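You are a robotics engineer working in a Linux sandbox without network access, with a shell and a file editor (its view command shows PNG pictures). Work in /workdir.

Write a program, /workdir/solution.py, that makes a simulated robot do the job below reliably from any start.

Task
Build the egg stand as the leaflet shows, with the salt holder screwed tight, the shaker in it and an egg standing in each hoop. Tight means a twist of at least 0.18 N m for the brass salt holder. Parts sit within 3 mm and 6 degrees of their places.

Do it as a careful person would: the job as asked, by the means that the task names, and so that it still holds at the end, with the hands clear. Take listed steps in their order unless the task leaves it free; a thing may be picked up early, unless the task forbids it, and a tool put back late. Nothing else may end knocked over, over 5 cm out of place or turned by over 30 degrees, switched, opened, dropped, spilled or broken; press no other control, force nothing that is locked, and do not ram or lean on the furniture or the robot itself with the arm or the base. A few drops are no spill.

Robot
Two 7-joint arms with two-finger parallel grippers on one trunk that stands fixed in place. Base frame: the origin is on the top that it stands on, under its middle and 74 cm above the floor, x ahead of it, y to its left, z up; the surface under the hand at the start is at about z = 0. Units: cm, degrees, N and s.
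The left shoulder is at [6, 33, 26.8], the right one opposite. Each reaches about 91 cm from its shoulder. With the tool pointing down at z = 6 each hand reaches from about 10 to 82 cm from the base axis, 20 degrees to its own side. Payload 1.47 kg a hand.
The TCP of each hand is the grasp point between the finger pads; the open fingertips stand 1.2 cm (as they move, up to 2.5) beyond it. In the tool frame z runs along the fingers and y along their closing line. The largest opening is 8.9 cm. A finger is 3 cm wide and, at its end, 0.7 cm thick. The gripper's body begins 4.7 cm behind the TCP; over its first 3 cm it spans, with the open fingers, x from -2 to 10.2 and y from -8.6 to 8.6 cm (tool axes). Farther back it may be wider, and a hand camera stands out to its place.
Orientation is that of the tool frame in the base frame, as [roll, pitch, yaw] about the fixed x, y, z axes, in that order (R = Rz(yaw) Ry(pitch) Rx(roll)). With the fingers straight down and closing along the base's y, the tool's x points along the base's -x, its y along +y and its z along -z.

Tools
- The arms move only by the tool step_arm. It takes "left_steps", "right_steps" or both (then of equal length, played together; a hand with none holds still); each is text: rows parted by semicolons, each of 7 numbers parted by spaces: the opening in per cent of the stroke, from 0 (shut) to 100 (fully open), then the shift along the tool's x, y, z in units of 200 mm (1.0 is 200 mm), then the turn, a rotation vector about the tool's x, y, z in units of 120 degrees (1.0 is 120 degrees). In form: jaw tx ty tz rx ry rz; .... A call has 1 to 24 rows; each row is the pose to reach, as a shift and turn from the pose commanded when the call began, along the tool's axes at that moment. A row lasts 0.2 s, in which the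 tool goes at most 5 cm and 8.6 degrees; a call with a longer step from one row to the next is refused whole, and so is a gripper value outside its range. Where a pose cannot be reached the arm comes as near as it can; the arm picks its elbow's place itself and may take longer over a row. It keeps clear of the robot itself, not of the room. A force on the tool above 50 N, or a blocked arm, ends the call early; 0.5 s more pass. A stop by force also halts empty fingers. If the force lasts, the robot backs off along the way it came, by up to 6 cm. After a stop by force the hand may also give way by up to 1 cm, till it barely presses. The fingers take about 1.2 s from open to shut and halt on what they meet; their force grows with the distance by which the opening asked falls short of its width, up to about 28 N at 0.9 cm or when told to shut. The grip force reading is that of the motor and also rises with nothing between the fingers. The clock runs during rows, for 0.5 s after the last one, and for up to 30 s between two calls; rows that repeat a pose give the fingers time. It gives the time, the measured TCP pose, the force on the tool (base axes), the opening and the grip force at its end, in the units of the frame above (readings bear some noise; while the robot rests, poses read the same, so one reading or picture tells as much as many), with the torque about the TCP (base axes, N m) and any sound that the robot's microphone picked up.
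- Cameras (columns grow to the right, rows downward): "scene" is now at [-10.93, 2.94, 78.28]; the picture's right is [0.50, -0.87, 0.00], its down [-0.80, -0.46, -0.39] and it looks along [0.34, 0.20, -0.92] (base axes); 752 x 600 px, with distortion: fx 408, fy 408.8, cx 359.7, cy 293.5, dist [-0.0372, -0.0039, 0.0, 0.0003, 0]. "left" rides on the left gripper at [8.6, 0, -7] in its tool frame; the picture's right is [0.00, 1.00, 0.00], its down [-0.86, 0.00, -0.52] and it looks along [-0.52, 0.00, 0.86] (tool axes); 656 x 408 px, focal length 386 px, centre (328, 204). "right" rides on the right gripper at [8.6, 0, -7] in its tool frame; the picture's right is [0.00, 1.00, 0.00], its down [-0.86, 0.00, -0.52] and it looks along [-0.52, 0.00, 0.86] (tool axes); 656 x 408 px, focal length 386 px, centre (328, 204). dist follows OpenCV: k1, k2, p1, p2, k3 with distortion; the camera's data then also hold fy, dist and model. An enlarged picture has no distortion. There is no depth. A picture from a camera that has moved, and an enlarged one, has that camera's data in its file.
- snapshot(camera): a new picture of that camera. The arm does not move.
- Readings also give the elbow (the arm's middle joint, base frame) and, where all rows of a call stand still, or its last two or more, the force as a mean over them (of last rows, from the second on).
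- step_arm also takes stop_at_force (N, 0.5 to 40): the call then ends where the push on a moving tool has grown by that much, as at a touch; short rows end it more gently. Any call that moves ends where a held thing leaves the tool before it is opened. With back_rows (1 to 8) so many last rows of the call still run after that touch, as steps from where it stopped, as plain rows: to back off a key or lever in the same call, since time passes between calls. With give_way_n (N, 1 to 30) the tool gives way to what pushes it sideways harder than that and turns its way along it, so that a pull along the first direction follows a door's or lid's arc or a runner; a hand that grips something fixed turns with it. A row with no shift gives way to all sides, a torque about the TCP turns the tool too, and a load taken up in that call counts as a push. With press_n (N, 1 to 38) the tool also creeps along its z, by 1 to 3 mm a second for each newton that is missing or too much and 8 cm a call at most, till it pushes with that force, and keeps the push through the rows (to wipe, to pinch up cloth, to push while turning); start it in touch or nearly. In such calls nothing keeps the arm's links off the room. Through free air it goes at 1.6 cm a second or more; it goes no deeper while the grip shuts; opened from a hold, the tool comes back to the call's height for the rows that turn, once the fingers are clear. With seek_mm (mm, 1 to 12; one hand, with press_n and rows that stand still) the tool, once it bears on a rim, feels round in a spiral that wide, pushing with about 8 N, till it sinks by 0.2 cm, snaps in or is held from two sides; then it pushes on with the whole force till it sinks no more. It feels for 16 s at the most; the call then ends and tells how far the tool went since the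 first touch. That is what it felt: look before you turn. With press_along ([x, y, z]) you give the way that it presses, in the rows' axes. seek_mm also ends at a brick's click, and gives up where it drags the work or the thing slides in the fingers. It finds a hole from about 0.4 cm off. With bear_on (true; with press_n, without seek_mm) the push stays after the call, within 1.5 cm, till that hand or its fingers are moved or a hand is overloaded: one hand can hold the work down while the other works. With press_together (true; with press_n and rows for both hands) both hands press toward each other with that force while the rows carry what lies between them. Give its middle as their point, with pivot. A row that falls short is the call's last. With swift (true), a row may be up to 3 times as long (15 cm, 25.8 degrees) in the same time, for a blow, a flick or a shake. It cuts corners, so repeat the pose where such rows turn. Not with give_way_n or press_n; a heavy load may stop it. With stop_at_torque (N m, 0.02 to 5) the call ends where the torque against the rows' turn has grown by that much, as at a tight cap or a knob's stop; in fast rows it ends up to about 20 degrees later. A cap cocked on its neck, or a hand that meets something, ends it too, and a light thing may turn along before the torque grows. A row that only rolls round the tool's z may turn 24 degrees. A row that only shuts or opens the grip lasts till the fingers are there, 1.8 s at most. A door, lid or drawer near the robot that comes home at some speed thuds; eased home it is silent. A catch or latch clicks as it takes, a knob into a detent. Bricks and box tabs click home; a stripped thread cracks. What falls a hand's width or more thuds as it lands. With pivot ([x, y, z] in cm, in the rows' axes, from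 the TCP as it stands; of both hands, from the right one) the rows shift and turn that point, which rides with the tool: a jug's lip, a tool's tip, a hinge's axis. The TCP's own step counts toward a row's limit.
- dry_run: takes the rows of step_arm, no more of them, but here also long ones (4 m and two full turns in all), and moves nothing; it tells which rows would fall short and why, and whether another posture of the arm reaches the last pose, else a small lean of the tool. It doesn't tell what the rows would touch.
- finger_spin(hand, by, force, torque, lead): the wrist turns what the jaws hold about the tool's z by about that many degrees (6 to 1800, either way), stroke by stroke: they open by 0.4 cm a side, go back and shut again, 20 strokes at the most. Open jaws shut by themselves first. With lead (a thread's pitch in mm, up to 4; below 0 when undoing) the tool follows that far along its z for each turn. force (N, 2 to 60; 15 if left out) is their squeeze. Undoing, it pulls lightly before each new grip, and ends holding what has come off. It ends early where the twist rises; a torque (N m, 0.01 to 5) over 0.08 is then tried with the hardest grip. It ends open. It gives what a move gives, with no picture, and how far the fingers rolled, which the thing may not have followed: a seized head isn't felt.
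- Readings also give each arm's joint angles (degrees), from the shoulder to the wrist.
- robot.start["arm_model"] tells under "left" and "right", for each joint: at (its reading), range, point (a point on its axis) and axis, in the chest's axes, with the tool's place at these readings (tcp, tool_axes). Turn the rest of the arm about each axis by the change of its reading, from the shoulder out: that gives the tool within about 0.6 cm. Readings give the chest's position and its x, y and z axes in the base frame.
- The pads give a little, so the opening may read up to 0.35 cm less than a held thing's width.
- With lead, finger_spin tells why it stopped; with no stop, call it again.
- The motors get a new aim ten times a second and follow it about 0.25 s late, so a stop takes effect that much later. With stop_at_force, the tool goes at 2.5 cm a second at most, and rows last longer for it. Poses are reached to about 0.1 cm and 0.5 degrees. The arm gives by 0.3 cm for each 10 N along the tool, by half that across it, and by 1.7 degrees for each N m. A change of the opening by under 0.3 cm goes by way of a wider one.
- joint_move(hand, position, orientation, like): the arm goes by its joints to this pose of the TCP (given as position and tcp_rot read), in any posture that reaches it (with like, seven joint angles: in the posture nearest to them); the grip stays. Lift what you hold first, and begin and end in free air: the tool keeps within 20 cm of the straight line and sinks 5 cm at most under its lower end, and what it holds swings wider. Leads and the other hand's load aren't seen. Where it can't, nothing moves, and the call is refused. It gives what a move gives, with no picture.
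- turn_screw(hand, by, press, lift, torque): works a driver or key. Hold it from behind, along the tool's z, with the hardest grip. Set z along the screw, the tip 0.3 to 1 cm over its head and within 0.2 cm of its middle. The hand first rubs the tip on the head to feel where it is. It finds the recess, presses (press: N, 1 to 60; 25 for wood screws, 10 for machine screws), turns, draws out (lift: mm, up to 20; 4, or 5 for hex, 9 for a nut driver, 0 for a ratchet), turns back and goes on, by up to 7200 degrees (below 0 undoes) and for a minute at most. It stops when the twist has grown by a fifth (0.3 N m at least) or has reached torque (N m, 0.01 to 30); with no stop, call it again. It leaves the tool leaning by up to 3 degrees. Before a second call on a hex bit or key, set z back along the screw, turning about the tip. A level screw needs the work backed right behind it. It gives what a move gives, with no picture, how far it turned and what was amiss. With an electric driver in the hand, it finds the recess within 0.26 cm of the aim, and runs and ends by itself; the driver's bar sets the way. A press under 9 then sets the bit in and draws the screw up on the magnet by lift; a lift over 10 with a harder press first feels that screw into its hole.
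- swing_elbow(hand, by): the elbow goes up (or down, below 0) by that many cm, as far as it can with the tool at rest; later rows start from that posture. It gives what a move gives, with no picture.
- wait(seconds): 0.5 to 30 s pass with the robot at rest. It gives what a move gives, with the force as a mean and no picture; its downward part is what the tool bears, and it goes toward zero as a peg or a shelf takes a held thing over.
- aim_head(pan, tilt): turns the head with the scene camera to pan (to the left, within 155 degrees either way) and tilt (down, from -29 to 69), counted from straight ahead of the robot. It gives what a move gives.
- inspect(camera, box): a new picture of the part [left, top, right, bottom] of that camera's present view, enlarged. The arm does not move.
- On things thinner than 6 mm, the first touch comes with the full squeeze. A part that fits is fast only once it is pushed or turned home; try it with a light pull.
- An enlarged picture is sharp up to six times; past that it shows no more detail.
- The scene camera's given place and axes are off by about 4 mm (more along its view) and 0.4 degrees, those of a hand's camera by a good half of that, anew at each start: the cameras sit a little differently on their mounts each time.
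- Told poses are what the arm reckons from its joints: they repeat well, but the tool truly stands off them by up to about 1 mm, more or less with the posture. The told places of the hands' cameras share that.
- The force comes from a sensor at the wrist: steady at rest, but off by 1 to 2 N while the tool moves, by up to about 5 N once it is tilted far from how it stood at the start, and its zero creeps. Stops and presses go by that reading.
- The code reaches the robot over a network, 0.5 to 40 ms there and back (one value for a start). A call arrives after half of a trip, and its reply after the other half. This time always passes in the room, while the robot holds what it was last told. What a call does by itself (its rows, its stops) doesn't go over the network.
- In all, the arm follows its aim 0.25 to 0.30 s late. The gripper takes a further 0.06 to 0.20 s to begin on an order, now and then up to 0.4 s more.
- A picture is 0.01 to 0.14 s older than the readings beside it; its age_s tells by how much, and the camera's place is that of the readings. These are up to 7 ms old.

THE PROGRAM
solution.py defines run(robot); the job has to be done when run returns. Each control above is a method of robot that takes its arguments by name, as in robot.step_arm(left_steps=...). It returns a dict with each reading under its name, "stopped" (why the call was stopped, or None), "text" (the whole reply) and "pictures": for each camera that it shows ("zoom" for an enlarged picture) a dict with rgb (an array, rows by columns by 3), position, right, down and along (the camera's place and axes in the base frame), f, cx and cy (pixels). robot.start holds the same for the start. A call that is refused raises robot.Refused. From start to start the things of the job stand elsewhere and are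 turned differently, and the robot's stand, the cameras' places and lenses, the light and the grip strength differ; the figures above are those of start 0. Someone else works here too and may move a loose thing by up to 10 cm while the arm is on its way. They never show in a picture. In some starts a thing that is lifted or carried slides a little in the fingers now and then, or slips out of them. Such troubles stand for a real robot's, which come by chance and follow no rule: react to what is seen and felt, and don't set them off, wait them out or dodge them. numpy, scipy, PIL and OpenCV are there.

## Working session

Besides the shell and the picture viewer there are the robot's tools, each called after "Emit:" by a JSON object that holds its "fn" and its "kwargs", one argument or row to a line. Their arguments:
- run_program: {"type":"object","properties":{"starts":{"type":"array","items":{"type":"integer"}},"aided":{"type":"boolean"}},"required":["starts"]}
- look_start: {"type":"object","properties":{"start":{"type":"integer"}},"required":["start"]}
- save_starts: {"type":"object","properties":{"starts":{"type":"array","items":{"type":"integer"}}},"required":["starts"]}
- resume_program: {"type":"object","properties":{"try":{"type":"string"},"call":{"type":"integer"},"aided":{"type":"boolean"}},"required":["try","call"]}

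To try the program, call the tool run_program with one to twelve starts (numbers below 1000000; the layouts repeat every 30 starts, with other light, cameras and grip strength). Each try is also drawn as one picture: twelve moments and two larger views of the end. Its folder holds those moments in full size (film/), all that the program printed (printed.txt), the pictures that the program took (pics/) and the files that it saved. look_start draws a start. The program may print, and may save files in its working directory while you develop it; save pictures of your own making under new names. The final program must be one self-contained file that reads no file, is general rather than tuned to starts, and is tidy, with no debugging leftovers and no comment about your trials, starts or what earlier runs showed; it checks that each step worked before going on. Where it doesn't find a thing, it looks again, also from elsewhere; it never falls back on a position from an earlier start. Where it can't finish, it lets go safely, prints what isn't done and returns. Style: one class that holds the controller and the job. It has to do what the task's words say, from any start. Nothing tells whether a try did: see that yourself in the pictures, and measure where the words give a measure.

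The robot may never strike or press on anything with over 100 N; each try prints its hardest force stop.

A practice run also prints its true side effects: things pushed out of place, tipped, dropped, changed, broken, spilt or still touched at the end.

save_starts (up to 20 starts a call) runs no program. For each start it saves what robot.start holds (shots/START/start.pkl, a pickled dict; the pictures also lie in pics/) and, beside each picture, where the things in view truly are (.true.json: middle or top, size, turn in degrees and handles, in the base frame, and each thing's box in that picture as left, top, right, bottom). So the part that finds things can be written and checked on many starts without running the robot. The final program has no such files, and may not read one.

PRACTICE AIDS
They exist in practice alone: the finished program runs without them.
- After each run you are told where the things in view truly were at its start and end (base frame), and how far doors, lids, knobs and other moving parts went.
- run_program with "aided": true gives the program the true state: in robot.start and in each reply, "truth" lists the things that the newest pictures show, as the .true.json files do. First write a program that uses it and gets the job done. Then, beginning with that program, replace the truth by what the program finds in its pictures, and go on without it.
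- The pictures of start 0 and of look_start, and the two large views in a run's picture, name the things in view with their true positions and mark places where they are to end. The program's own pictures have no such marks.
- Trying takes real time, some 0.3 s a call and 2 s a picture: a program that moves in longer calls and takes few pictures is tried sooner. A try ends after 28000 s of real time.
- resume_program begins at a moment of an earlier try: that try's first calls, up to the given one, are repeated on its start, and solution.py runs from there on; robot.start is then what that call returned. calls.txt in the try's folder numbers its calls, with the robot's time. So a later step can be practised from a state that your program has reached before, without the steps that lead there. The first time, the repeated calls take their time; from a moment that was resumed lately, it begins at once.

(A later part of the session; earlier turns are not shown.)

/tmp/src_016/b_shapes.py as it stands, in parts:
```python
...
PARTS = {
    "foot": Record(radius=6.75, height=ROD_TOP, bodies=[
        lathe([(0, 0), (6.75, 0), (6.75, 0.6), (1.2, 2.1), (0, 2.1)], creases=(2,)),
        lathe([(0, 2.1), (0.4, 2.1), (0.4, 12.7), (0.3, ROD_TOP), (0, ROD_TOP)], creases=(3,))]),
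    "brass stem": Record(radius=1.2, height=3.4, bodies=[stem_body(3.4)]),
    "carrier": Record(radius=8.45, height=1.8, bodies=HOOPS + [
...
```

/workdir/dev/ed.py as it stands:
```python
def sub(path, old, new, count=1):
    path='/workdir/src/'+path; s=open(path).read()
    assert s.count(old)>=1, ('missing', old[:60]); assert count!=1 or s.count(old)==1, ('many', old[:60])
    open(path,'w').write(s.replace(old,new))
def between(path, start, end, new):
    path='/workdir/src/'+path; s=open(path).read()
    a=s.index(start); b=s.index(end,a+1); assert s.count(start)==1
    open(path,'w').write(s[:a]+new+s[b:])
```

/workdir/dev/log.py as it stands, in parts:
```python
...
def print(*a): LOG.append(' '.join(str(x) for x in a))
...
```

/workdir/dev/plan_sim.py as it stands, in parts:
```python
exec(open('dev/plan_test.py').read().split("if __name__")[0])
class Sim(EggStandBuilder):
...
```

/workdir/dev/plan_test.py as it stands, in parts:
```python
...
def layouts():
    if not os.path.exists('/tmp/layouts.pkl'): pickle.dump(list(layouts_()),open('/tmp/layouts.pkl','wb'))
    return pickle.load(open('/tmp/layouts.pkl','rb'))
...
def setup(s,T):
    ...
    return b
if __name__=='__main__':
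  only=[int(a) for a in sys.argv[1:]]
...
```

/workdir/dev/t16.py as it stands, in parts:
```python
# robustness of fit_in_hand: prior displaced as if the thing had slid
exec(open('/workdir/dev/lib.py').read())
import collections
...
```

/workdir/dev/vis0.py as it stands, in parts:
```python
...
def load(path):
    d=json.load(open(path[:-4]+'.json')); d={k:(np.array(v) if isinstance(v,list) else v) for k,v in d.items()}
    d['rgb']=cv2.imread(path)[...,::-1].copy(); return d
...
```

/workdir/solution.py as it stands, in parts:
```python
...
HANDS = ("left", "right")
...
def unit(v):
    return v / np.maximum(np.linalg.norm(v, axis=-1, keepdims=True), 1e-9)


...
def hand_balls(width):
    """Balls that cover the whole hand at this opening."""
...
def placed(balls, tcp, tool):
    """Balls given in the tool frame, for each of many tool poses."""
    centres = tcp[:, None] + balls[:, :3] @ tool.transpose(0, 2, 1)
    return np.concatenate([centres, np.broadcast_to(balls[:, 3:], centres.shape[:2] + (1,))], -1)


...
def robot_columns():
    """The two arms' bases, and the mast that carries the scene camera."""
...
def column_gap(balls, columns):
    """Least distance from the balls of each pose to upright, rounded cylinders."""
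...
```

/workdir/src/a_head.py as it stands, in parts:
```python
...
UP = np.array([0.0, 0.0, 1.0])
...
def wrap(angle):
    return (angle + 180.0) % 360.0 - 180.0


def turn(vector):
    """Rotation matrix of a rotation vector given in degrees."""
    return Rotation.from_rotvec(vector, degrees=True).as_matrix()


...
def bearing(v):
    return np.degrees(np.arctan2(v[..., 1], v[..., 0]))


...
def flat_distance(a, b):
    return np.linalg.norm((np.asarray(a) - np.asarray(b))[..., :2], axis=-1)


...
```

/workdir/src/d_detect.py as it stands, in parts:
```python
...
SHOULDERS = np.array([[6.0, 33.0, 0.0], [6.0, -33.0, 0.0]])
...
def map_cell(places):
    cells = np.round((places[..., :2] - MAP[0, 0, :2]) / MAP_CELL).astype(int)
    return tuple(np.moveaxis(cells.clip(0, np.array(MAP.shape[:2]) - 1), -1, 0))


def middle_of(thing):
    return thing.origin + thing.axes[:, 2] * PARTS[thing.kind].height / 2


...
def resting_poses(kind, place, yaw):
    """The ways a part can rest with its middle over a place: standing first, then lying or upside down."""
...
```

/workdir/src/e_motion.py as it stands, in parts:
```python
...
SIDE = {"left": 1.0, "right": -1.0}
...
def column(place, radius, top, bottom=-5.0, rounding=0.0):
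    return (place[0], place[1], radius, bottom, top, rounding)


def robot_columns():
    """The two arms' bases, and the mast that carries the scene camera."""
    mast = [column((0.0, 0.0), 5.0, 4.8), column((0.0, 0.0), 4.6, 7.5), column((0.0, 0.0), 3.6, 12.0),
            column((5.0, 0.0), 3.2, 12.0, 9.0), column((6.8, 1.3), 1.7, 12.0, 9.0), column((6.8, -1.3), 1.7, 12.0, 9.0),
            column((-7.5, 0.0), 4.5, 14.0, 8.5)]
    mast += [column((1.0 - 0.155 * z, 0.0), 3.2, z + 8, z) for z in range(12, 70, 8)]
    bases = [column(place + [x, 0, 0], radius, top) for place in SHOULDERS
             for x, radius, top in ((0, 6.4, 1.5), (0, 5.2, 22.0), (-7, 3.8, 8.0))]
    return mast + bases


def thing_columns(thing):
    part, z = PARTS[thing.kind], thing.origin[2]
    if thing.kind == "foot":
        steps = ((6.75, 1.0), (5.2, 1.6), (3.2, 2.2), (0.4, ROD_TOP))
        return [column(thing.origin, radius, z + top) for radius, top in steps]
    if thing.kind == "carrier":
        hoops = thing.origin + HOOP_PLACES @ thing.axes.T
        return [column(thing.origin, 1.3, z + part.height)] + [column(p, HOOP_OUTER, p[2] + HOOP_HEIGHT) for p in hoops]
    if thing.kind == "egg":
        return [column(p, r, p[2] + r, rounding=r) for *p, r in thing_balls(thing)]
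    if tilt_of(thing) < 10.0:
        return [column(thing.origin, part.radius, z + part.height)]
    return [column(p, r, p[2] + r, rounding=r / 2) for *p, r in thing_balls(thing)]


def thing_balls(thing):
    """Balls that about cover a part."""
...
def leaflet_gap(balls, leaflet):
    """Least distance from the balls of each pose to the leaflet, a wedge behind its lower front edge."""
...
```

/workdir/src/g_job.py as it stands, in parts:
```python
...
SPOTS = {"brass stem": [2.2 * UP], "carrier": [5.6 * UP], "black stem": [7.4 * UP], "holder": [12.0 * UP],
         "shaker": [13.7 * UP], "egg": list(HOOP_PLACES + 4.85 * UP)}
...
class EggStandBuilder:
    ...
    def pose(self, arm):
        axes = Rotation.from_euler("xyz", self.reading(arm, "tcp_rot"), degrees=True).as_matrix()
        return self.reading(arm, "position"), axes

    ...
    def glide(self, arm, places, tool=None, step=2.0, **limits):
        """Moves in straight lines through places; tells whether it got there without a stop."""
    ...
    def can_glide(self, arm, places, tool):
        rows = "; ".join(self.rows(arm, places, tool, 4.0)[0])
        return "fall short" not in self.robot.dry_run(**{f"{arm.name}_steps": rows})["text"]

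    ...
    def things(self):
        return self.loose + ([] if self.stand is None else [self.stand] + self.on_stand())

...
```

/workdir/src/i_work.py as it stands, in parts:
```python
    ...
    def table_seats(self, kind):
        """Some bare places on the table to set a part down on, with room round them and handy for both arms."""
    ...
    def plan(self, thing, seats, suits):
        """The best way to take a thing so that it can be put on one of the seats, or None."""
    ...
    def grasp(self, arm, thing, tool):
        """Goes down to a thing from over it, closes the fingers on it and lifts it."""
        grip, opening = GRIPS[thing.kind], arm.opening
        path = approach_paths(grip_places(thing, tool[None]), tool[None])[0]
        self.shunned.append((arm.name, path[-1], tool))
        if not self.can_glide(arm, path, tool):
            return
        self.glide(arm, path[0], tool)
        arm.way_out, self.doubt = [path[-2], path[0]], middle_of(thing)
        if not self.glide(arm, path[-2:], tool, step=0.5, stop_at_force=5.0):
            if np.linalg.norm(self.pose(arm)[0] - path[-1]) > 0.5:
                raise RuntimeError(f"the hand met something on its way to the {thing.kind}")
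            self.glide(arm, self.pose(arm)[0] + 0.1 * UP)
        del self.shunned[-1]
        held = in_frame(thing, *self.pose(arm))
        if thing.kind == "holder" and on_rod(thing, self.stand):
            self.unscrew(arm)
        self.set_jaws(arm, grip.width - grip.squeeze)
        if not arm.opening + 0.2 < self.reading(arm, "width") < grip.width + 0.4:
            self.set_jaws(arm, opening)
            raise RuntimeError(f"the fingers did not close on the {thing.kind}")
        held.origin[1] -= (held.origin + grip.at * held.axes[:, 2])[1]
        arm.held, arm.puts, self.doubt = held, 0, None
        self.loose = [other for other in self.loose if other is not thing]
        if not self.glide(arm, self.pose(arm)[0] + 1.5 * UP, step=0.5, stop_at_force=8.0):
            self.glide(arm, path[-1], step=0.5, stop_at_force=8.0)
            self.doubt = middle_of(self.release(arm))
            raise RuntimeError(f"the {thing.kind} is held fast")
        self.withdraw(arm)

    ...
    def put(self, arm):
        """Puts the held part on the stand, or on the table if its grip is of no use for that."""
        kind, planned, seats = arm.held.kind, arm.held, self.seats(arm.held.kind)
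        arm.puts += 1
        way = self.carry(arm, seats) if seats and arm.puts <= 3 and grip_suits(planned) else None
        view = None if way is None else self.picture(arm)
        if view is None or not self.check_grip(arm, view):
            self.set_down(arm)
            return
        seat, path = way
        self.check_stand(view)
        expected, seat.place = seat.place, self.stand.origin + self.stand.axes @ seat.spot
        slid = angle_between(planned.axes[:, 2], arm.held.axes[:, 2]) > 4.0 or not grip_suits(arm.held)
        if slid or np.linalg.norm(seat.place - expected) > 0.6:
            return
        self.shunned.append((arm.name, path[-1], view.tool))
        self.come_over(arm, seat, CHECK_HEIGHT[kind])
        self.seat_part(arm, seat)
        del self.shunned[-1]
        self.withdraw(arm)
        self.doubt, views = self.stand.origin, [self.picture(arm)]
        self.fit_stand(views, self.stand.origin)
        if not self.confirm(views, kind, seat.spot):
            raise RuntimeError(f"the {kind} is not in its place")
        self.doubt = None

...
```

```bash
cd /workdir && cat src/*.py > solution.py && cat > dev/t17.py <<'EOF'
exec(open('dev/lib.py').read())
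import re, collections
D=sum([pickle.load(open(f,'rb')) for f in sorted(glob.glob('runs/026*/selfcol.pkl'))],[])
print(collections.Counter(re.sub(r'[\d.]+ (cm|degrees)','#',d['text'])[5:150] for d in D).most_common(14))
S=[]
for d in D:
    m=re.match(r"\w+ hand would fall short: row 2 \(row 2: the arm would meet the robot's body; short by ([\d.]+) cm and 0.0",d['text'])
    if m:
        d['p']=d['p2']+unit(d['p1']-d['p2'])*float(m[1]); S.append(d)
print(len(S))
if __name__=='__main__':
  for name,tg,cols in (('left base',[6,33,0],robot_columns()[-6:-3]),('right base',[6,-33,0],robot_columns()[-3:]),('mast',[0,0,0],robot_columns()[:-6])):
    for hand in HANDS:
        g=[];w=[]
        for d in S:
            if np.allclose(d['target'],tg) and d['hand']==hand:
                B=placed(hand_balls(d['opening']),d['p'][None],d['tool'][None])[0]
                gg=column_gap(B[:,None],cols); g.append(gg.min()); w.append(gg.argmin())
        g=np.array(g); w=np.array(w)
        if len(g): print(name,hand,len(g),np.percentile(g,[0,5,25,50,75,95,100]).round(1),'fingers',np.percentile(g[w<40],[5,50,95]).round(1) if (w<40).any() else '',(w<40).sum())
EOF
python3 dev/t17.py
```

```text
[(" hand would fall short: row 2 (row 2: the arm would meet the robot's body; short by # and #; no clear posture reaches the last pose from here)", 628), ("hand would fall short: row 2 (row 2: the arm would meet the robot's body; short by # and #; no clear posture reaches the last pose from here)", 618), ("hand would fall short: row 1, 2 (row 1: the arm would meet the robot's body; short by # and #; no clear posture reaches the last pose from here)", 98), (" hand would fall short: row 1, 2 (row 1: the arm would meet the robot's body; short by # and #; no clear posture reaches the last pose from here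)", 87), (' hand would fall short: row 2 (row 2: the arm would meet the other arm; short by # and #; no clear posture reaches the last pose from here)', 69), ('hand would fall short: row 1, 2 (row 1: the arm would meet the other arm; short by # and #; no clear posture reaches the last pose from here)', 68), ('hand would fall short: row 2 (row 2: the arm would meet the other arm; short by # and #; no clear posture reaches the last pose from here)', 63), (' hand would fall short: row 2 (row 2: joint 4 at its end (1 is at the shoulder); short by # and #; no clear posture reaches the last pose from he', 61), ('hand would fall short: row 2 (row 2: joint 4 at its end (1 is at the shoulder); short by # and #; no clear posture reaches the last pose from her', 44), (' hand would fall short: row 1, 2 (row 1: joint 2, 4 at its end (1 is at the shoulder); short by # and #; no clear posture reaches the last pose f', 33), (' hand would fall short: row 1, 2 (row 1: the arm would meet the other arm; short by # and #; no clear posture reaches the last pose from here)', 26), ('hand would fall short: row 1, 2 (row 1: joint 2, 4 at its end (1 is at the shoulder); short by # and #; no clear posture reaches the last pose fr', 24), (' hand would fall short: row 1, 2 (row 1: the arm is stretched; short by # and #; no clear posture reaches the last pose from here)', 15), (' hand would fall short: row 2 (row 2: joint 4, 7 at its end (1 is at the shoulder); short by # and #; no clear posture reaches the last pose from', 12)]
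1246
left base left 191 [ 0.1  0.9  2.1  2.8  5.4 99.  99. ] fingers [ 0.7  2.7 99. ] 155
left base right 201 [-1.2  0.6  1.3  1.9  2.6  3.4 99. ] fingers [0.4 2.2 3.5] 152
right base left 181 [-0.6  0.5  1.2  1.8  2.8  3.4 99. ] fingers [0.  2.2 3.4] 133
right base right 169 [-0.3  0.8  1.9  2.9  6.1 99.  99. ] fingers [ 0.6  2.9 99. ] 111
mast left 246 [-4.7 -3.5 -2.6 -1.8 -0.8  0.6 99. ] fingers [-2.6 -0.5  0.7] 72
mast right 258 [-5.2 -3.6 -2.6 -1.9 -0.9  0.4  3.3] fingers [-2.6 -1.1  0.7] 49
```

```bash
cd /workdir && cat > dev/t18.py <<'EOF'
__name__='x'
exec(open('dev/t17.py').read())
B=[d for d in S if abs(d['target'][1])>1 and np.sign(d['target'][1])!=SIDE[d['hand']]]
print(len(B))
rows=[]
for d in B:
    b=placed(hand_balls(d['opening']),d['p'][None],d['tool'][None])[0]
    r=flat_distance(b[:,:3],d['target'])-b[:,3]; i=r.argmin()
    rad=unit((d['p']-d['target'])*[1,1,0])
    rows.append((r[i],i,b[i,2],flat_distance(d['p'],d['target']),d['p'][2],*(d['tool'].T@-rad),d['opening'],wrap(bearing(rad))))
R=np.array(rows)
print('minr idx z tcp_r tcp_z  inward(tool xyz) opening az')
for r in R[np.argsort(R[:,2])][::6]: print(np.round(r,1))
EOF
python3 dev/t18.py
```

```text
[(" hand would fall short: row 2 (row 2: the arm would meet the robot's body; short by # and #; no clear posture reaches the last pose from here)", 628), ("hand would fall short: row 2 (row 2: the arm would meet the robot's body; short by # and #; no clear posture reaches the last pose from here)", 618), ("hand would fall short: row 1, 2 (row 1: the arm would meet the robot's body; short by # and #; no clear posture reaches the last pose from here)", 98), (" hand would fall short: row 1, 2 (row 1: the arm would meet the robot's body; short by # and #; no clear posture reaches the last pose from here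)", 87), (' hand would fall short: row 2 (row 2: the arm would meet the other arm; short by # and #; no clear posture reaches the last pose from here)', 69), ('hand would fall short: row 1, 2 (row 1: the arm would meet the other arm; short by # and #; no clear posture reaches the last pose from here)', 68), ('hand would fall short: row 2 (row 2: the arm would meet the other arm; short by # and #; no clear posture reaches the last pose from here)', 63), (' hand would fall short: row 2 (row 2: joint 4 at its end (1 is at the shoulder); short by # and #; no clear posture reaches the last pose from he', 61), ('hand would fall short: row 2 (row 2: joint 4 at its end (1 is at the shoulder); short by # and #; no clear posture reaches the last pose from her', 44), (' hand would fall short: row 1, 2 (row 1: joint 2, 4 at its end (1 is at the shoulder); short by # and #; no clear posture reaches the last pose f', 33), (' hand would fall short: row 1, 2 (row 1: the arm would meet the other arm; short by # and #; no clear posture reaches the last pose from here)', 26), ('hand would fall short: row 1, 2 (row 1: joint 2, 4 at its end (1 is at the shoulder); short by # and #; no clear posture reaches the last pose fr', 24), (' hand would fall short: row 1, 2 (row 1: the arm is stretched; short by # and #; no clear posture reaches the last pose from here)', 15), (' hand would fall short: row 2 (row 2: joint 4, 7 at its end (1 is at the shoulder); short by # and #; no clear posture reaches the last pose from', 12)]
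1246
382
minr idx z tcp_r tcp_z  inward(tool xyz) opening az
[ 6.3  0.   0.4  7.9  2.1 -0.9  0.1  0.5  7.3 63. ]
[  6.9  20.    1.3  10.4   1.6  -0.6  -0.5   0.6   4.  -37.6]
[ 6.5 28.   1.5  9.   2.6  0.7 -0.1  0.7  5.2 35.1]
[  7.4   8.    1.8  10.7   1.8   0.2   0.8   0.5   3.2 -45.5]
[ 5.4  8.   1.9  8.9  1.9  0.4  0.5  0.7  3.2 56.7]
[  6.8   8.    2.1   9.7   2.6   0.7   0.2   0.7   4.  -58.1]
[  6.5  28.    2.4  10.    1.5   0.4  -0.5   0.8   6.  -27.6]
[  7.7  20.    2.8  11.1   2.7  -0.8  -0.6   0.2   7.3 -70.8]
[  8.2   0.    3.2  12.4   4.   -0.6   0.8   0.3   6.  -23.7]
[ 7.9  8.   3.4 10.2  3.   0.7  0.1  0.7  5.2 22.2]
[  8.5   8.    3.5  11.6   3.5   0.5   0.2   0.8   3.2 -31.5]
[  8.3  28.    3.7  11.9   2.8   0.3  -0.5   0.8   6.  -25.8]
[ 7.5 28.   3.8 11.8  4.1  0.3 -0.9  0.3  6.  72.2]
[ 7.8  8.   3.9 11.2  5.   0.7  0.4  0.6  5.2 41.4]
[17.7  8.   4.1 21.4  3.9  0.4  0.5  0.7  5.2 72.5]
[  8.5  19.    4.2  15.7   1.7  -0.1   1.   -0.2   4.  -32.9]
[  8.5   8.    4.4  11.6   4.3   0.5   0.2   0.8   3.2 -30.8]
[ 15.5  28.    4.5  19.6   3.4   0.3  -0.6   0.7   7.3 -69.5]
[ 8.6 39.   4.6 16.   2.1 -0.2 -0.9 -0.3  3.2 27.5]
[ 8.3  8.   4.7 10.8  5.7  0.7  0.   0.7  4.  35. ]
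[ 7.2 28.   4.9 10.8  5.6  0.6 -0.7  0.4  4.  73.2]
[  8.2  39.    5.   16.6   3.    0.1  -1.   -0.2   6.  -10.7]
[  8.5  19.    5.1  13.6   2.6   0.1   1.    0.1   4.  -14.2]
[  7.8  39.    5.3  13.4   2.9  -0.4  -0.9  -0.1   4.  -82.8]
[ 7.9 39.   5.4 14.7  4.   0.2 -1.  -0.1  6.  75.8]
[  7.7  28.    5.5  11.6   5.3   0.4  -0.6   0.7   6.  -44.1]
[ 7.8  8.   5.8 11.3  5.8  0.4  0.6  0.7  3.2 52.3]
[  7.9  28.    6.   11.1   5.2   0.4  -0.4   0.8   6.  -34.6]
[ 10.4  39.    6.3  16.    2.4  -0.1  -1.    0.2   7.3 -28.3]
[ 7.8 19.   6.6 13.   2.  -0.3  0.9  0.2  6.  -5. ]
[ 8.2 19.   6.8 14.8  2.2 -0.2  1.   0.1  6.  49.1]
[  6.5  56.    7.1  16.2   2.2   0.9   0.3  -0.1   4.  -43.3]
[  7.9  19.    7.4  13.    2.8  -0.2   1.    0.1   3.2 -80. ]
[  8.6  39.    7.7  14.8   2.    0.5  -0.9   0.    4.  -11.4]
[ 7.5 19.   8.1 14.5  2.5 -0.5  0.9 -0.   7.3 71.4]
[  7.7  19.    8.2  11.5   5.8   0.1   1.    0.2   3.2 -97.9]
[  7.3  39.    8.6  14.1   3.6   0.2  -1.   -0.    4.  112.4]
[  7.8  19.    8.8  12.7   3.9   0.5   0.9   0.1   4.  -78.6]
[ 7.  19.   9.2 13.8  2.5 -0.2  1.   0.2  7.3 31.1]
[  7.6  39.    9.5  14.9   5.9  -0.1  -1.   -0.1   4.  -38. ]
[  7.8  19.    9.6  12.    4.8   0.6   0.8   0.1   4.  -72.1]
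[  7.3  56.    9.8  18.4   1.7   1.    0.    0.    5.2 120. ]
[  6.9  19.   10.2  11.9   5.7  -0.2   1.    0.1   3.2 -79.8]
[ 7.4 56.  10.4 13.6  2.4  0.7 -0.7 -0.   4.  79.1]
[  7.6  19.   10.6  13.    5.5  -0.1   1.    0.2   6.  -15.6]
[ 6.4 56.  11.1 14.5  3.1  0.8 -0.5 -0.   7.3 62.3]
[  6.4  39.   11.4  13.    3.9   0.3  -0.9   0.3   7.3 -55.7]
[ 7.  39.  11.8 12.5  5.1  0.7 -0.7  0.1  5.2 36.3]
[ 6.3 59.  12.  12.5  2.7 -0.7 -0.7 -0.1  4.  26.2]
[ 6.3 56.  12.5 12.   4.4  0.7  0.7  0.   5.2 77.8]
[  6.9  56.   12.7  11.6   1.6   0.8  -0.    0.5   3.2 -39.1]
[  6.8  56.   12.8  17.7   4.8   1.    0.1   0.    5.2 113. ]
[  7.6  59.   13.   12.    3.5  -0.6  -0.8   0.    4.  -71.2]
[  7.   19.   13.4  11.9   5.6   0.6   0.8   0.3   7.3 -78.7]
[  7.   56.   13.7  11.3   2.7   0.8  -0.1   0.6   3.2 -33.9]
[ 6.3 56.  14.  12.9  2.9  0.8 -0.4  0.4  5.2 66.8]
[  6.4  56.   14.2  12.3   2.7   0.9   0.    0.5   6.  -31.3]
[ 6.5 56.  14.4  9.3  2.3  0.7  0.   0.7  4.  33.6]
[  6.8  56.   14.6  11.6   2.9   0.4  -0.9   0.1   6.  -39.6]
[ 6.  56.  15.1 11.8  5.4  0.9 -0.2  0.3  4.  39.4]
[  6.7  55.   15.3  16.4   4.3  -0.4  -0.8  -0.4   4.  -11.6]
[ 6.4 56.  16.5 11.1  4.8  0.5 -0.9  0.2  5.2 89.6]
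[   7.    55.    17.4   14.7    2.5    0.6   -0.8   -0.2    4.  -112.6]
[  6.4  54.   22.1  15.6   2.6   0.6   0.7  -0.3   6.  -54.4]
```

```bash
cd /workdir && sed -i 's/^print(collections.*$//; s/^print(len(S))$//' dev/t17.py && cat > dev/t18.py <<'EOF'
__name__='x'
exec(open('dev/t17.py').read())
from scipy.optimize import least_squares
B=[d for d in S if abs(d['target'][1])>1 and np.sign(d['target'][1])!=SIDE[d['hand']]]
P=np.array([placed(hand_balls(d['opening']),(d['p']-d['target'])[None],d['tool'][None])[0] for d in B])
az=np.array([bearing(d['p']-d['target']) for d in B])
def gap(x,P=P):
    r=np.hypot(P[...,0]-x[4],P[...,1]); z=P[...,2]
    a=np.hypot(r,z-x[0])-x[1]; b=np.hypot(P[...,0]-x[5],P[...,1])-x[2]+ (x[3]-z).clip(0)
    return (np.minimum(a,b)-P[...,3]).min(1)
f=least_squares(gap,[5,8.3,6.5,5,0,0],loss='soft_l1',f_scale=0.3); g=gap(f.x); print(f.x,np.percentile(g,[0,2,5,25,50,75,95,98]).round(2))
def gap2(x,P=P):
    a=np.hypot(np.hypot(P[...,0]-x[4],P[...,1]),(np.abs(P[...,2]-x[0])-abs(x[3])).clip(0))-x[1]; b=np.hypot(P[...,0]-x[5],P[...,1])-x[2]
    return (np.minimum(a,b)-P[...,3]).min(1)
f=least_squares(gap2,[5,8.3,6.5,1,0,0],loss='soft_l1',f_scale=0.3); g=gap2(f.x); print(f.x,np.percentile(g,[0,2,5,25,50,75,95,98]).round(2))
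for i in np.argsort(g)[[0,1,2,3,4,5,-25,-22,-20,-18,-16,-14,-12,-10,-8]]: 
    d=B[i]; rad=unit((d['p']-d['target'])*[1,1,0]); print(round(g[i],1),round(az[i]),d['p'][2].round(1),(d['tool'].T@-rad).round(1),d['opening'],d['hand'])
EOF
python3 dev/t18.py
```

```text
[ 5.901  7.013  6.579  3.473  1.735 -0.374] [-1.2  -0.74 -0.55 -0.18 -0.01  0.18  0.68  2.37]
[ 5.873  7.001  6.511  0.189  1.695 -0.308] [-1.92 -0.74 -0.56 -0.17 -0.    0.18  0.73  2.37]
-1.9 -49 1.5 [ 0.4 -0.5  0.7] 6.0 right
-1.5 -69 1.8 [ 0.5 -0.2  0.9] 6.0 right
-1.0 -22 2.0 [0.5 0.1 0.9] 3.2 right
-1.0 57 1.9 [0.4 0.5 0.7] 3.2 left
-1.0 -43 1.7 [ 0.4 -0.6  0.7] 6.0 right
-0.9 44 1.6 [0.4 0.7 0.6] 3.2 left
0.6 73 5.9 [ 0.9  0.5 -0. ] 3.2 left
0.7 120 1.7 [1. 0. 0.] 5.2 left
0.7 -13 2.1 [ 0.8 -0.3  0.5] 6.0 right
0.7 79 2.4 [ 0.7 -0.7 -0. ] 4.0 left
0.8 -34 2.7 [ 0.8 -0.1  0.6] 3.2 right
1.0 -109 5.2 [-0.3  1.  -0.1] 3.2 right
1.1 -7 5.8 [ 0.9 -0.4  0.1] 6.0 right
1.6 133 4.7 [-0.4 -0.8 -0.4] 6.0 left
2.6 -28 2.4 [-0.1 -1.   0.2] 7.3 right
```

```bash
cd /workdir && cat > solution.py <<'EOF'
import numpy as np
from scipy.spatial.transform import Rotation
def run(robot):
    s=robot.start; A=Rotation.from_euler("xyz",s["right_tcp_rot"],degrees=True).as_matrix()
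    print(s["right_position"],s["right_tcp_rot"],s["right_width"],s["right_force"])
    rows="; ".join(" ".join(f"{v:.5f}" for v in (100*3.95/8.89,*(A.T@[0,0,z])/20,0,0,0)) for z in (0.5,1.0,1.5))
    print(robot.dry_run(right_steps=rows)["text"])
    r=robot.step_arm(right_steps=rows,stop_at_force=8.0); print(r["stopped"]); print([l for l in r["text"].split("\n") if not l.startswith(("left","chest","head"))])
EOF
```

```text
(no output)
```

Emit:
{"fn": "resume_program", "kwargs": {
  "try": "024_start310",
  "call": 290
}}

```text
start 310: the program ran to its end; ended at 575 s after 2 calls; force stops 0; side effects: boiled egg is still touched; picture: runs/027_start310/film.png
truly, at the start (base frame, cm): egg stand foot middle [40.2, 27.3, 6.5], turned 102.0 degrees; short brass stem middle [23.6, 29.9, 1.7], turned -105.0 degrees; egg carrier middle [39.9, 7.2, 0.9], turned -102.0 degrees; long black stem middle [20.9, 22.1, 2.3], turned 148.0 degrees; blue salt shaker middle [21.9, 15.8, 3.2], turned 114.0 degrees; boiled egg middle [34.0, 41.0, 2.9], turned -98.0 degrees; boiled egg middle [27.6, 23.9, 2.9], turned 46.0 degrees; boiled egg middle [16.4, 33.5, 2.9], turned -145.0 degrees; boiled egg middle [10.6, 48.4, 2.9], turned -77.0 degrees; boiled egg middle [49.0, 53.3, 2.9], turned 179.0 degrees; boiled egg middle [33.7, 67.5, 2.9], turned -46.0 degrees; pulp egg flat middle [32.0, 53.0, 0.9], turned -90.0 degrees; yellow scrap tray middle [43.0, -16.0, 1.3], turned -90.0 degrees; beer tap leaflet middle [61.9, -51.0, 13.3], turned -90.0 degrees; egg stand leaflet middle [60.5, 26.8, 13.3], turned -89.0 degrees; peg board middle [26.0, -48.5, 1.0], turned -90.0 degrees
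truly, at the end (base frame, cm): egg stand foot middle [40.2, 27.3, 6.5], turned 103.0 degrees; short brass stem middle [40.2, 27.3, 3.9], turned -117.0 degrees; egg carrier middle [40.2, 27.3, 6.5], turned -67.0 degrees; long black stem middle [40.2, 27.3, 9.7], turned 117.0 degrees; blue salt shaker middle [40.2, 27.3, 16.8], turned 49.0 degrees; boiled egg middle [42.6, 21.6, 7.7], turned -107.0 degrees; boiled egg middle [34.1, 28.0, 7.7], turned 72.0 degrees; boiled egg middle [16.4, 33.4, 2.9], turned -145.0 degrees; boiled egg middle [10.6, 48.4, 2.9], turned -77.0 degrees; boiled egg middle [49.0, 53.3, 2.9], turned 179.0 degrees; boiled egg middle [33.7, 67.5, 2.9], turned -46.0 degrees; brass salt holder middle [40.2, 27.3, 13.8], turned -163.0 degrees; pulp egg flat middle [32.0, 53.0, 0.9], turned -90.0 degrees; egg stand leaflet middle [60.5, 26.8, 13.3], turned -89.0 degrees
[17.0, 33.3, 4.25] [-180.0, 29.9, -11.0] 4.36 [0.5, -1.2, 1.5]
right hand would fall short: row 1, 2, 3 (row 1: the arm would meet the robot's body; short by 0.4 cm and 0.0 degrees; no clear posture reaches the last pose from here)
None
['time: 575.5', 'right_position: [16.99, 33.28, 4.29]', 'right_tcp_rot: [-180.0, 29.9, -11.0]', 'right_force: [0.4, -0.8, 0.4]', 'right_moment: [0.1, -0.08, -0.08]', 'right_width: 4.36', 'right_finger_force: 8.6', 'right_joint angles: [52.6, 61.4, 32.8, 66.0, 1.4, 61.6, 81.2]', 'right_elbow: [20.58, -9.2, 36.98]', "right hand out of reach, approached as far as the arm can: row 1 (row 1: the arm would meet the robot's body; short by 0.4 cm and 0.0 degrees)", "right joints allow a turn about the tool's z of: [0.0, -20.0]"]
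```

```bash
cd /workdir && cat src/*.py > solution.py && cp -r src dev/src_v1
cat dev/ed.py; grep -n "def resting_poses" -A32 src/d_detect.py; grep -n "def flipped" -A6 src/*.py; grep -n "def fingertip" -A4 src/*.py;  grep -n "def overlap" -A8 src/*.py; grep -n "def middle_of" -A8 src/*.py
```

```text
def sub(path, old, new, count=1):
    path='/workdir/src/'+path; s=open(path).read()
    assert s.count(old)>=1, ('missing', old[:60]); assert count!=1 or s.count(old)==1, ('many', old[:60])
    open(path,'w').write(s.replace(old,new))
def between(path, start, end, new):
    path='/workdir/src/'+path; s=open(path).read()
    a=s.index(start); b=s.index(end,a+1); assert s.count(start)==1
    open(path,'w').write(s[:a]+new+s[b:])
216:def resting_poses(kind, place, yaw):
217-    """The ways a part can rest with its middle over a place: standing first, then lying or upside down."""
218-    part = PARTS[kind]
219-    poses = [(turn(yaw * UP), part.height / 2)]
220-    if kind not in ("foot", "carrier"):
221-        lean = {"egg": 93.0}.get(kind, 90.0)
222-        ways = np.arange(0.0, 180.0 if "stem" in kind else 360.0, 30.0)
223-        poses += [(turn(way * UP) @ turn([0.0, lean, 0.0]), part.radius) for way in ways]
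224-    if kind == "holder":
225-        poses.append((turn([180.0, 0.0, 0.0]), part.height / 2))
226-    return [Record(kind=kind, origin=np.array([*place[:2], z]) - axes[:, 2] * part.height / 2, axes=axes)
227-            for axes, z in poses]
228-
229-
230-def settle(views, thing, reach, free=False):
231-    """Fits a resting thing to the views and scores it; it keeps its height and lean unless free."""
232-    part = PARTS[thing.kind]
233-    spin = 10.0 if thing.kind == "carrier" or 5.0 < tilt_of(thing) < 175.0 else 0.0
234-    spread = [1.0, 1.0, 0.5, 20.0, 20.0, 20.0] if free else [1.0, 1.0, 0.08, 0.0, 0.0, spin]
235-    origin, axes, support = fit_shape(views, part.bodies, thing.origin, thing.axes, spread, reach,
236-                                      pivot=part.height / 2)
237-    seen = Record(kind=thing.kind, origin=origin, axes=axes, support=support, studied=False)
238-    seen.score = math.sqrt(support) * float(likeness(views, seen)[0])
239-    return seen
240-
241-
242-def locate(views, poses, span=1.5):
243-    """The best fit among some poses of a part, each slid over the table by up to span; None if none shows."""
244-    steps = np.linspace(-span, span, 13)
245-    shifts = np.stack(np.meshgrid(steps, steps, [0.0]), -1).reshape(-1, 3)
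246-    scores = np.array([likeness(views, pose, shifts) for pose in poses])
247-    scores[0] += 0.05
248-    order = [i for i in np.argsort(-scores.max(1))[:3] if scores[i].max() > max(0.3, scores.max() - 0.15)]
src/d_detect.py:212:def flipped(thing):
src/d_detect.py-213-    return moved(thing, twist=180.0 * thing.axes[:, 0])
src/d_detect.py-214-
src/d_detect.py-215-
src/d_detect.py-216-def resting_poses(kind, place, yaw):
src/d_detect.py-217-    """The ways a part can rest with its middle over a place: standing first, then lying or upside down."""
src/d_detect.py-218-    part = PARTS[kind]
src/c_vision.py:10:def fingertip(width):
src/c_vision.py-11-    """How far the fingertips stand beyond the TCP at this opening."""
src/c_vision.py-12-    return math.sqrt(5.5 ** 2 - (width / 2 - 0.9) ** 2) - 3.0
src/c_vision.py-13-
src/c_vision.py-14-
src/d_detect.py:292:def overlap(a, b):
src/d_detect.py-293-    """Whether two sightings claim the same room."""
src/d_detect.py-294-    room = sum(min(PARTS[thing.kind].radius, 2.2) for thing in (a, b))
src/d_detect.py-295-    return flat_distance(middle_of(a), middle_of(b)) < 0.8 * room
src/d_detect.py-296-
src/d_detect.py-297-
src/d_detect.py-298-def find_things(views, kinds, leaflet):
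src/d_detect.py-299-    """All likely parts of these kinds in painted views, the surest first. Those far from the leaflet count less."""
src/d_detect.py-300-    found = [recognise(views, kind, place, yaw) for kind in kinds for place, yaw in candidates(views, kind, leaflet)]
src/d_detect.py:158:def middle_of(thing):
src/d_detect.py-159-    return thing.origin + thing.axes[:, 2] * PARTS[thing.kind].height / 2
src/d_detect.py-160-
src/d_detect.py-161-
src/d_detect.py-162-def tilt_of(thing):
src/d_detect.py-163-    return float(angle_between(thing.axes[:, 2], UP))
src/d_detect.py-164-
src/d_detect.py-165-
src/d_detect.py-166-def outline(thing, eye, count=32):
```

```bash
cd /workdir && python3 - <<'EOF'
exec(open('dev/ed.py').read())
between('e_motion.py','def robot_columns():','def thing_columns','''def robot_columns():
    """The mast that carries the scene camera, and the arms' bases with the room that the robot keeps round them."""
    mast = [column((0.0, 0.0), 5.0, 4.8), column((0.0, 0.0), 4.6, 7.5), column((0.0, 0.0), 3.6, 12.0),
            column((5.0, 0.0), 3.2, 12.0, 9.0), column((6.8, 1.3), 1.7, 12.0, 9.0), column((6.8, -1.3), 1.7, 12.0, 9.0),
            column((-7.5, 0.0), 4.5, 14.0, 8.5)]
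    mast += [column((1.0 - 0.155 * z, 0.0), 3.2, z + 8, z) for z in range(12, 70, 8)]
    bases = [column(place + [x, 0, 0], *shape) for place in SHOULDERS
             for x, *shape in ((0.0, 6.4, 1.5), (-0.3, 6.4, 22.0), (1.7, 6.9, 12.8, -1.0, 6.9), (-7.0, 3.8, 8.0))]
    return mast + bases


''')
sub('i_work.py','''        if not self.glide(arm, self.pose(arm)[0] + 1.5 * UP, step=0.5, stop_at_force=8.0):
''','''        if not self.glide(arm, self.pose(arm)[0] + 1.5 * UP, step=0.5, stop_at_force=8.0) and self.now["stopped"]:
''')
sub('i_work.py','''        self.shunned.append((arm.name, path[-1], view.tool))
        self.come_over''','''        self.shunned.append((arm.name, path[-1], view.tool))
        if not self.can_glide(arm, path[1:], view.tool):
            return
        self.come_over''')
EOF
cat > dev/drop_sim.py <<'EOF'
exec(open('dev/plan_test.py').read().split("if __name__")[0])
def cases(s,T,n):
    rng=np.random.default_rng(s)
    for i in range(n):
        b=setup(s,T)
        for a in b.arms: a.rest=b.now[a.name+'_joint angles']; a.parked=True
        b.stand.axes=turn(rng.uniform(0,60)*UP)
        kind=rng.choice(['brass stem','black stem','holder','shaker','egg','egg','egg']); order=list(SPOTS)
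        for k in order[:order.index(kind)]:
            b.loose=[t for t in b.loose if t.kind!=k]; b.fitted.append(Record(kind=k,origin=SPOTS[k][0],axes=np.eye(3)))
        mine=[t for t in b.loose if t.kind==kind]
        if not mine: continue
        rng.shuffle(mine); home=mine[0].origin; gone=mine[:1]
        if kind=='egg':
            m=rng.integers(len(mine)); gone=mine[:1+m]
            for j in rng.permutation(6)[:m]: b.fitted.append(Record(kind=kind,origin=SPOTS[kind][j],axes=np.eye(3)))
        b.loose=[t for t in b.loose if all(t is not g for g in gone)]
        for _ in range(200):
            u=rng.choice([0,1,rng.uniform()]); p=(home*(1-u)+b.stand.origin*u+rng.normal(0,6,3))*[1,1,0]
            t=resting_poses(kind,p,0.)[1]; t=Record(kind=kind,axes=(A:=turn(rng.uniform(0,360)*UP)@t.axes),origin=middle_of(t)-A[:,2]*PARTS[kind].height/2,score=1.0,studied=True)
            cols=[column((0,0),5,4.8)]+[column(q,6.4,1.5) for q in SHOULDERS]+[c for o in b.things() for c in thing_columns(o)]
            B=thing_balls(t)[None]
            if column_gap(B,cols)[0]>-0.1 and b.to_clutter[map_cell(p)]>PARTS[kind].radius and leaflet_gap(B,b.leaflet)[0]>0 and p[0]>-8: break
        b.loose.append(t); yield b,t
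if __name__=='__main__':
  out=[]
  for s,T in layouts():
    if s%2!=int(sys.argv[1]): continue
    for i,(b,t) in enumerate(cases(s,T,int(sys.argv[2]))):
        t0=time.time(); p=b.plan(t,b.table_seats(t.kind),lambda h: True); m=middle_of(t)
        print(s,i,t.kind,m[:2].round(0),'stand',round(float(flat_distance(m,b.stand.origin))),'base',round(float(flat_distance(m,SHOULDERS).min())),'mast',round(float(flat_distance(m,np.zeros(3)))),'leaflet',round(leaflet_gap(np.array([[[*m,0]]]),b.leaflet)[0]),'NONE' if p is None else round(p.cost,1),flush=True)
EOF
export OMP_NUM_THREADS=1 OPENBLAS_NUM_THREADS=1; (timeout 550 python3 dev/drop_sim.py 0 14 > /tmp/d0.txt 2>&1 &); timeout 550 python3 dev/drop_sim.py 1 14 > /tmp/d1.txt 2>&1; sleep 5; cat /tmp/d0.txt /tmp/d1.txt | wc -l; cat /tmp/d0.txt /tmp/d1.txt | grep -c NONE;  cat /tmp/d0.txt /tmp/d1.txt | grep "NONE\|Error" | head -70
```

```text
395
51
0 5 egg [ 2. 22.] stand 26 base 11 mast 23 leaflet 37 NONE
0 11 egg [16. 16.] stand 10 base 20 mast 23 leaflet 23 NONE
2 0 brass stem [51.  6.] stand 20 base 52 mast 51 leaflet 2 NONE
2 9 egg [13. 27.] stand 24 base 9 mast 30 leaflet 39 NONE
4 2 egg [11. 25.] stand 25 base 9 mast 28 leaflet 36 NONE
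6 7 egg [25. 27.] stand 9 base 20 mast 36 leaflet 27 NONE
6 9 brass stem [26. 21.] stand 10 base 23 mast 33 leaflet 27 NONE
6 11 egg [44. 32.] stand 11 base 38 mast 54 leaflet 8 NONE
10 4 egg [49. 48.] stand 22 base 45 mast 68 leaflet 3 NONE
12 6 black stem [ 28. -18.] stand 10 base 27 mast 33 leaflet 24 NONE
12 8 egg [ 27. -14.] stand 10 base 28 mast 30 leaflet 26 NONE
12 13 egg [ 49. -15.] stand 12 base 46 mast 51 leaflet 4 NONE
14 0 egg [50. 23.] stand 20 base 45 mast 55 leaflet 2 NONE
18 3 holder [ 14. -28.] stand 37 base 9 mast 31 leaflet 39 NONE
22 2 egg [41. -3.] stand 13 base 46 mast 41 leaflet 11 NONE
22 8 holder [ 15. -28.] stand 24 base 11 mast 32 leaflet 36 NONE
22 10 egg [33. -4.] stand 11 base 40 mast 33 leaflet 19 NONE
22 11 black stem [47. -0.] stand 18 base 53 mast 47 leaflet 5 NONE
24 1 egg [49. 30.] stand 16 base 43 mast 58 leaflet 4 NONE
24 11 egg [50. 37.] stand 20 base 44 mast 62 leaflet 3 NONE
26 2 black stem [11.  7.] stand 28 base 27 mast 13 leaflet 41 NONE
1 2 brass stem [ -1. -12.] stand 41 base 22 mast 12 leaflet 53 NONE
1 4 egg [56. 41.] stand 37 base 51 mast 70 leaflet 4 NONE
1 5 shaker [19. 28.] stand 16 base 14 mast 34 leaflet 33 NONE
1 7 egg [39. 12.] stand 11 base 39 mast 41 leaflet 13 NONE
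1 12 holder [17. 29.] stand 18 base 12 mast 33 leaflet 35 NONE
3 11 egg [49. -2.] stand 14 base 53 mast 49 leaflet 3 NONE
5 6 egg [39.  3.] stand 11 base 45 mast 40 leaflet 13 NONE
5 13 egg [29.  2.] stand 10 base 38 mast 29 leaflet 23 NONE
7 9 egg [42. -4.] stand 11 base 46 mast 42 leaflet 11 NONE
9 12 egg [43. 34.] stand 24 base 37 mast 55 leaflet 4 NONE
13 0 egg [24. 34.] stand 11 base 18 mast 42 leaflet 26 NONE
13 2 egg [53. 37.] stand 22 base 48 mast 65 leaflet 4 NONE
13 6 shaker [17. 39.] stand 20 base 13 mast 42 leaflet 33 NONE
13 7 black stem [15. 27.] stand 19 base 11 mast 30 leaflet 35 NONE
13 9 holder [25. 19.] stand 12 base 24 mast 32 leaflet 24 NONE
15 3 holder [ 31. -26.] stand 10 base 26 mast 40 leaflet 17 NONE
15 5 egg [45. -3.] stand 18 base 49 mast 45 leaflet 3 NONE
17 1 brass stem [40. 19.] stand 8 base 37 mast 44 leaflet 12 NONE
17 5 black stem [33. 35.] stand 9 base 27 mast 48 leaflet 19 NONE
17 7 shaker [40. 17.] stand 11 base 38 mast 43 leaflet 12 NONE
17 9 black stem [35. 37.] stand 10 base 29 mast 51 leaflet 18 NONE
17 10 egg [50. 44.] stand 19 base 45 mast 66 leaflet 3 NONE
17 12 egg [38. 37.] stand 10 base 33 mast 54 leaflet 14 NONE
19 9 egg [ 7. -5.] stand 25 base 28 mast 8 leaflet 38 NONE
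19 11 black stem [41. -9.] stand 10 base 42 mast 41 leaflet 5 NONE
19 12 black stem [37. -3.] stand 11 base 44 mast 37 leaflet 8 NONE
23 3 egg [43.  5.] stand 10 base 46 mast 43 leaflet 9 NONE
23 7 brass stem [27.  3.] stand 14 base 37 mast 27 leaflet 25 NONE
25 0 egg [40.  3.] stand 10 base 45 mast 40 leaflet 12 NONE
25 6 brass stem [ 4. -6.] stand 29 base 27 mast 7 leaflet 49 NONE
```

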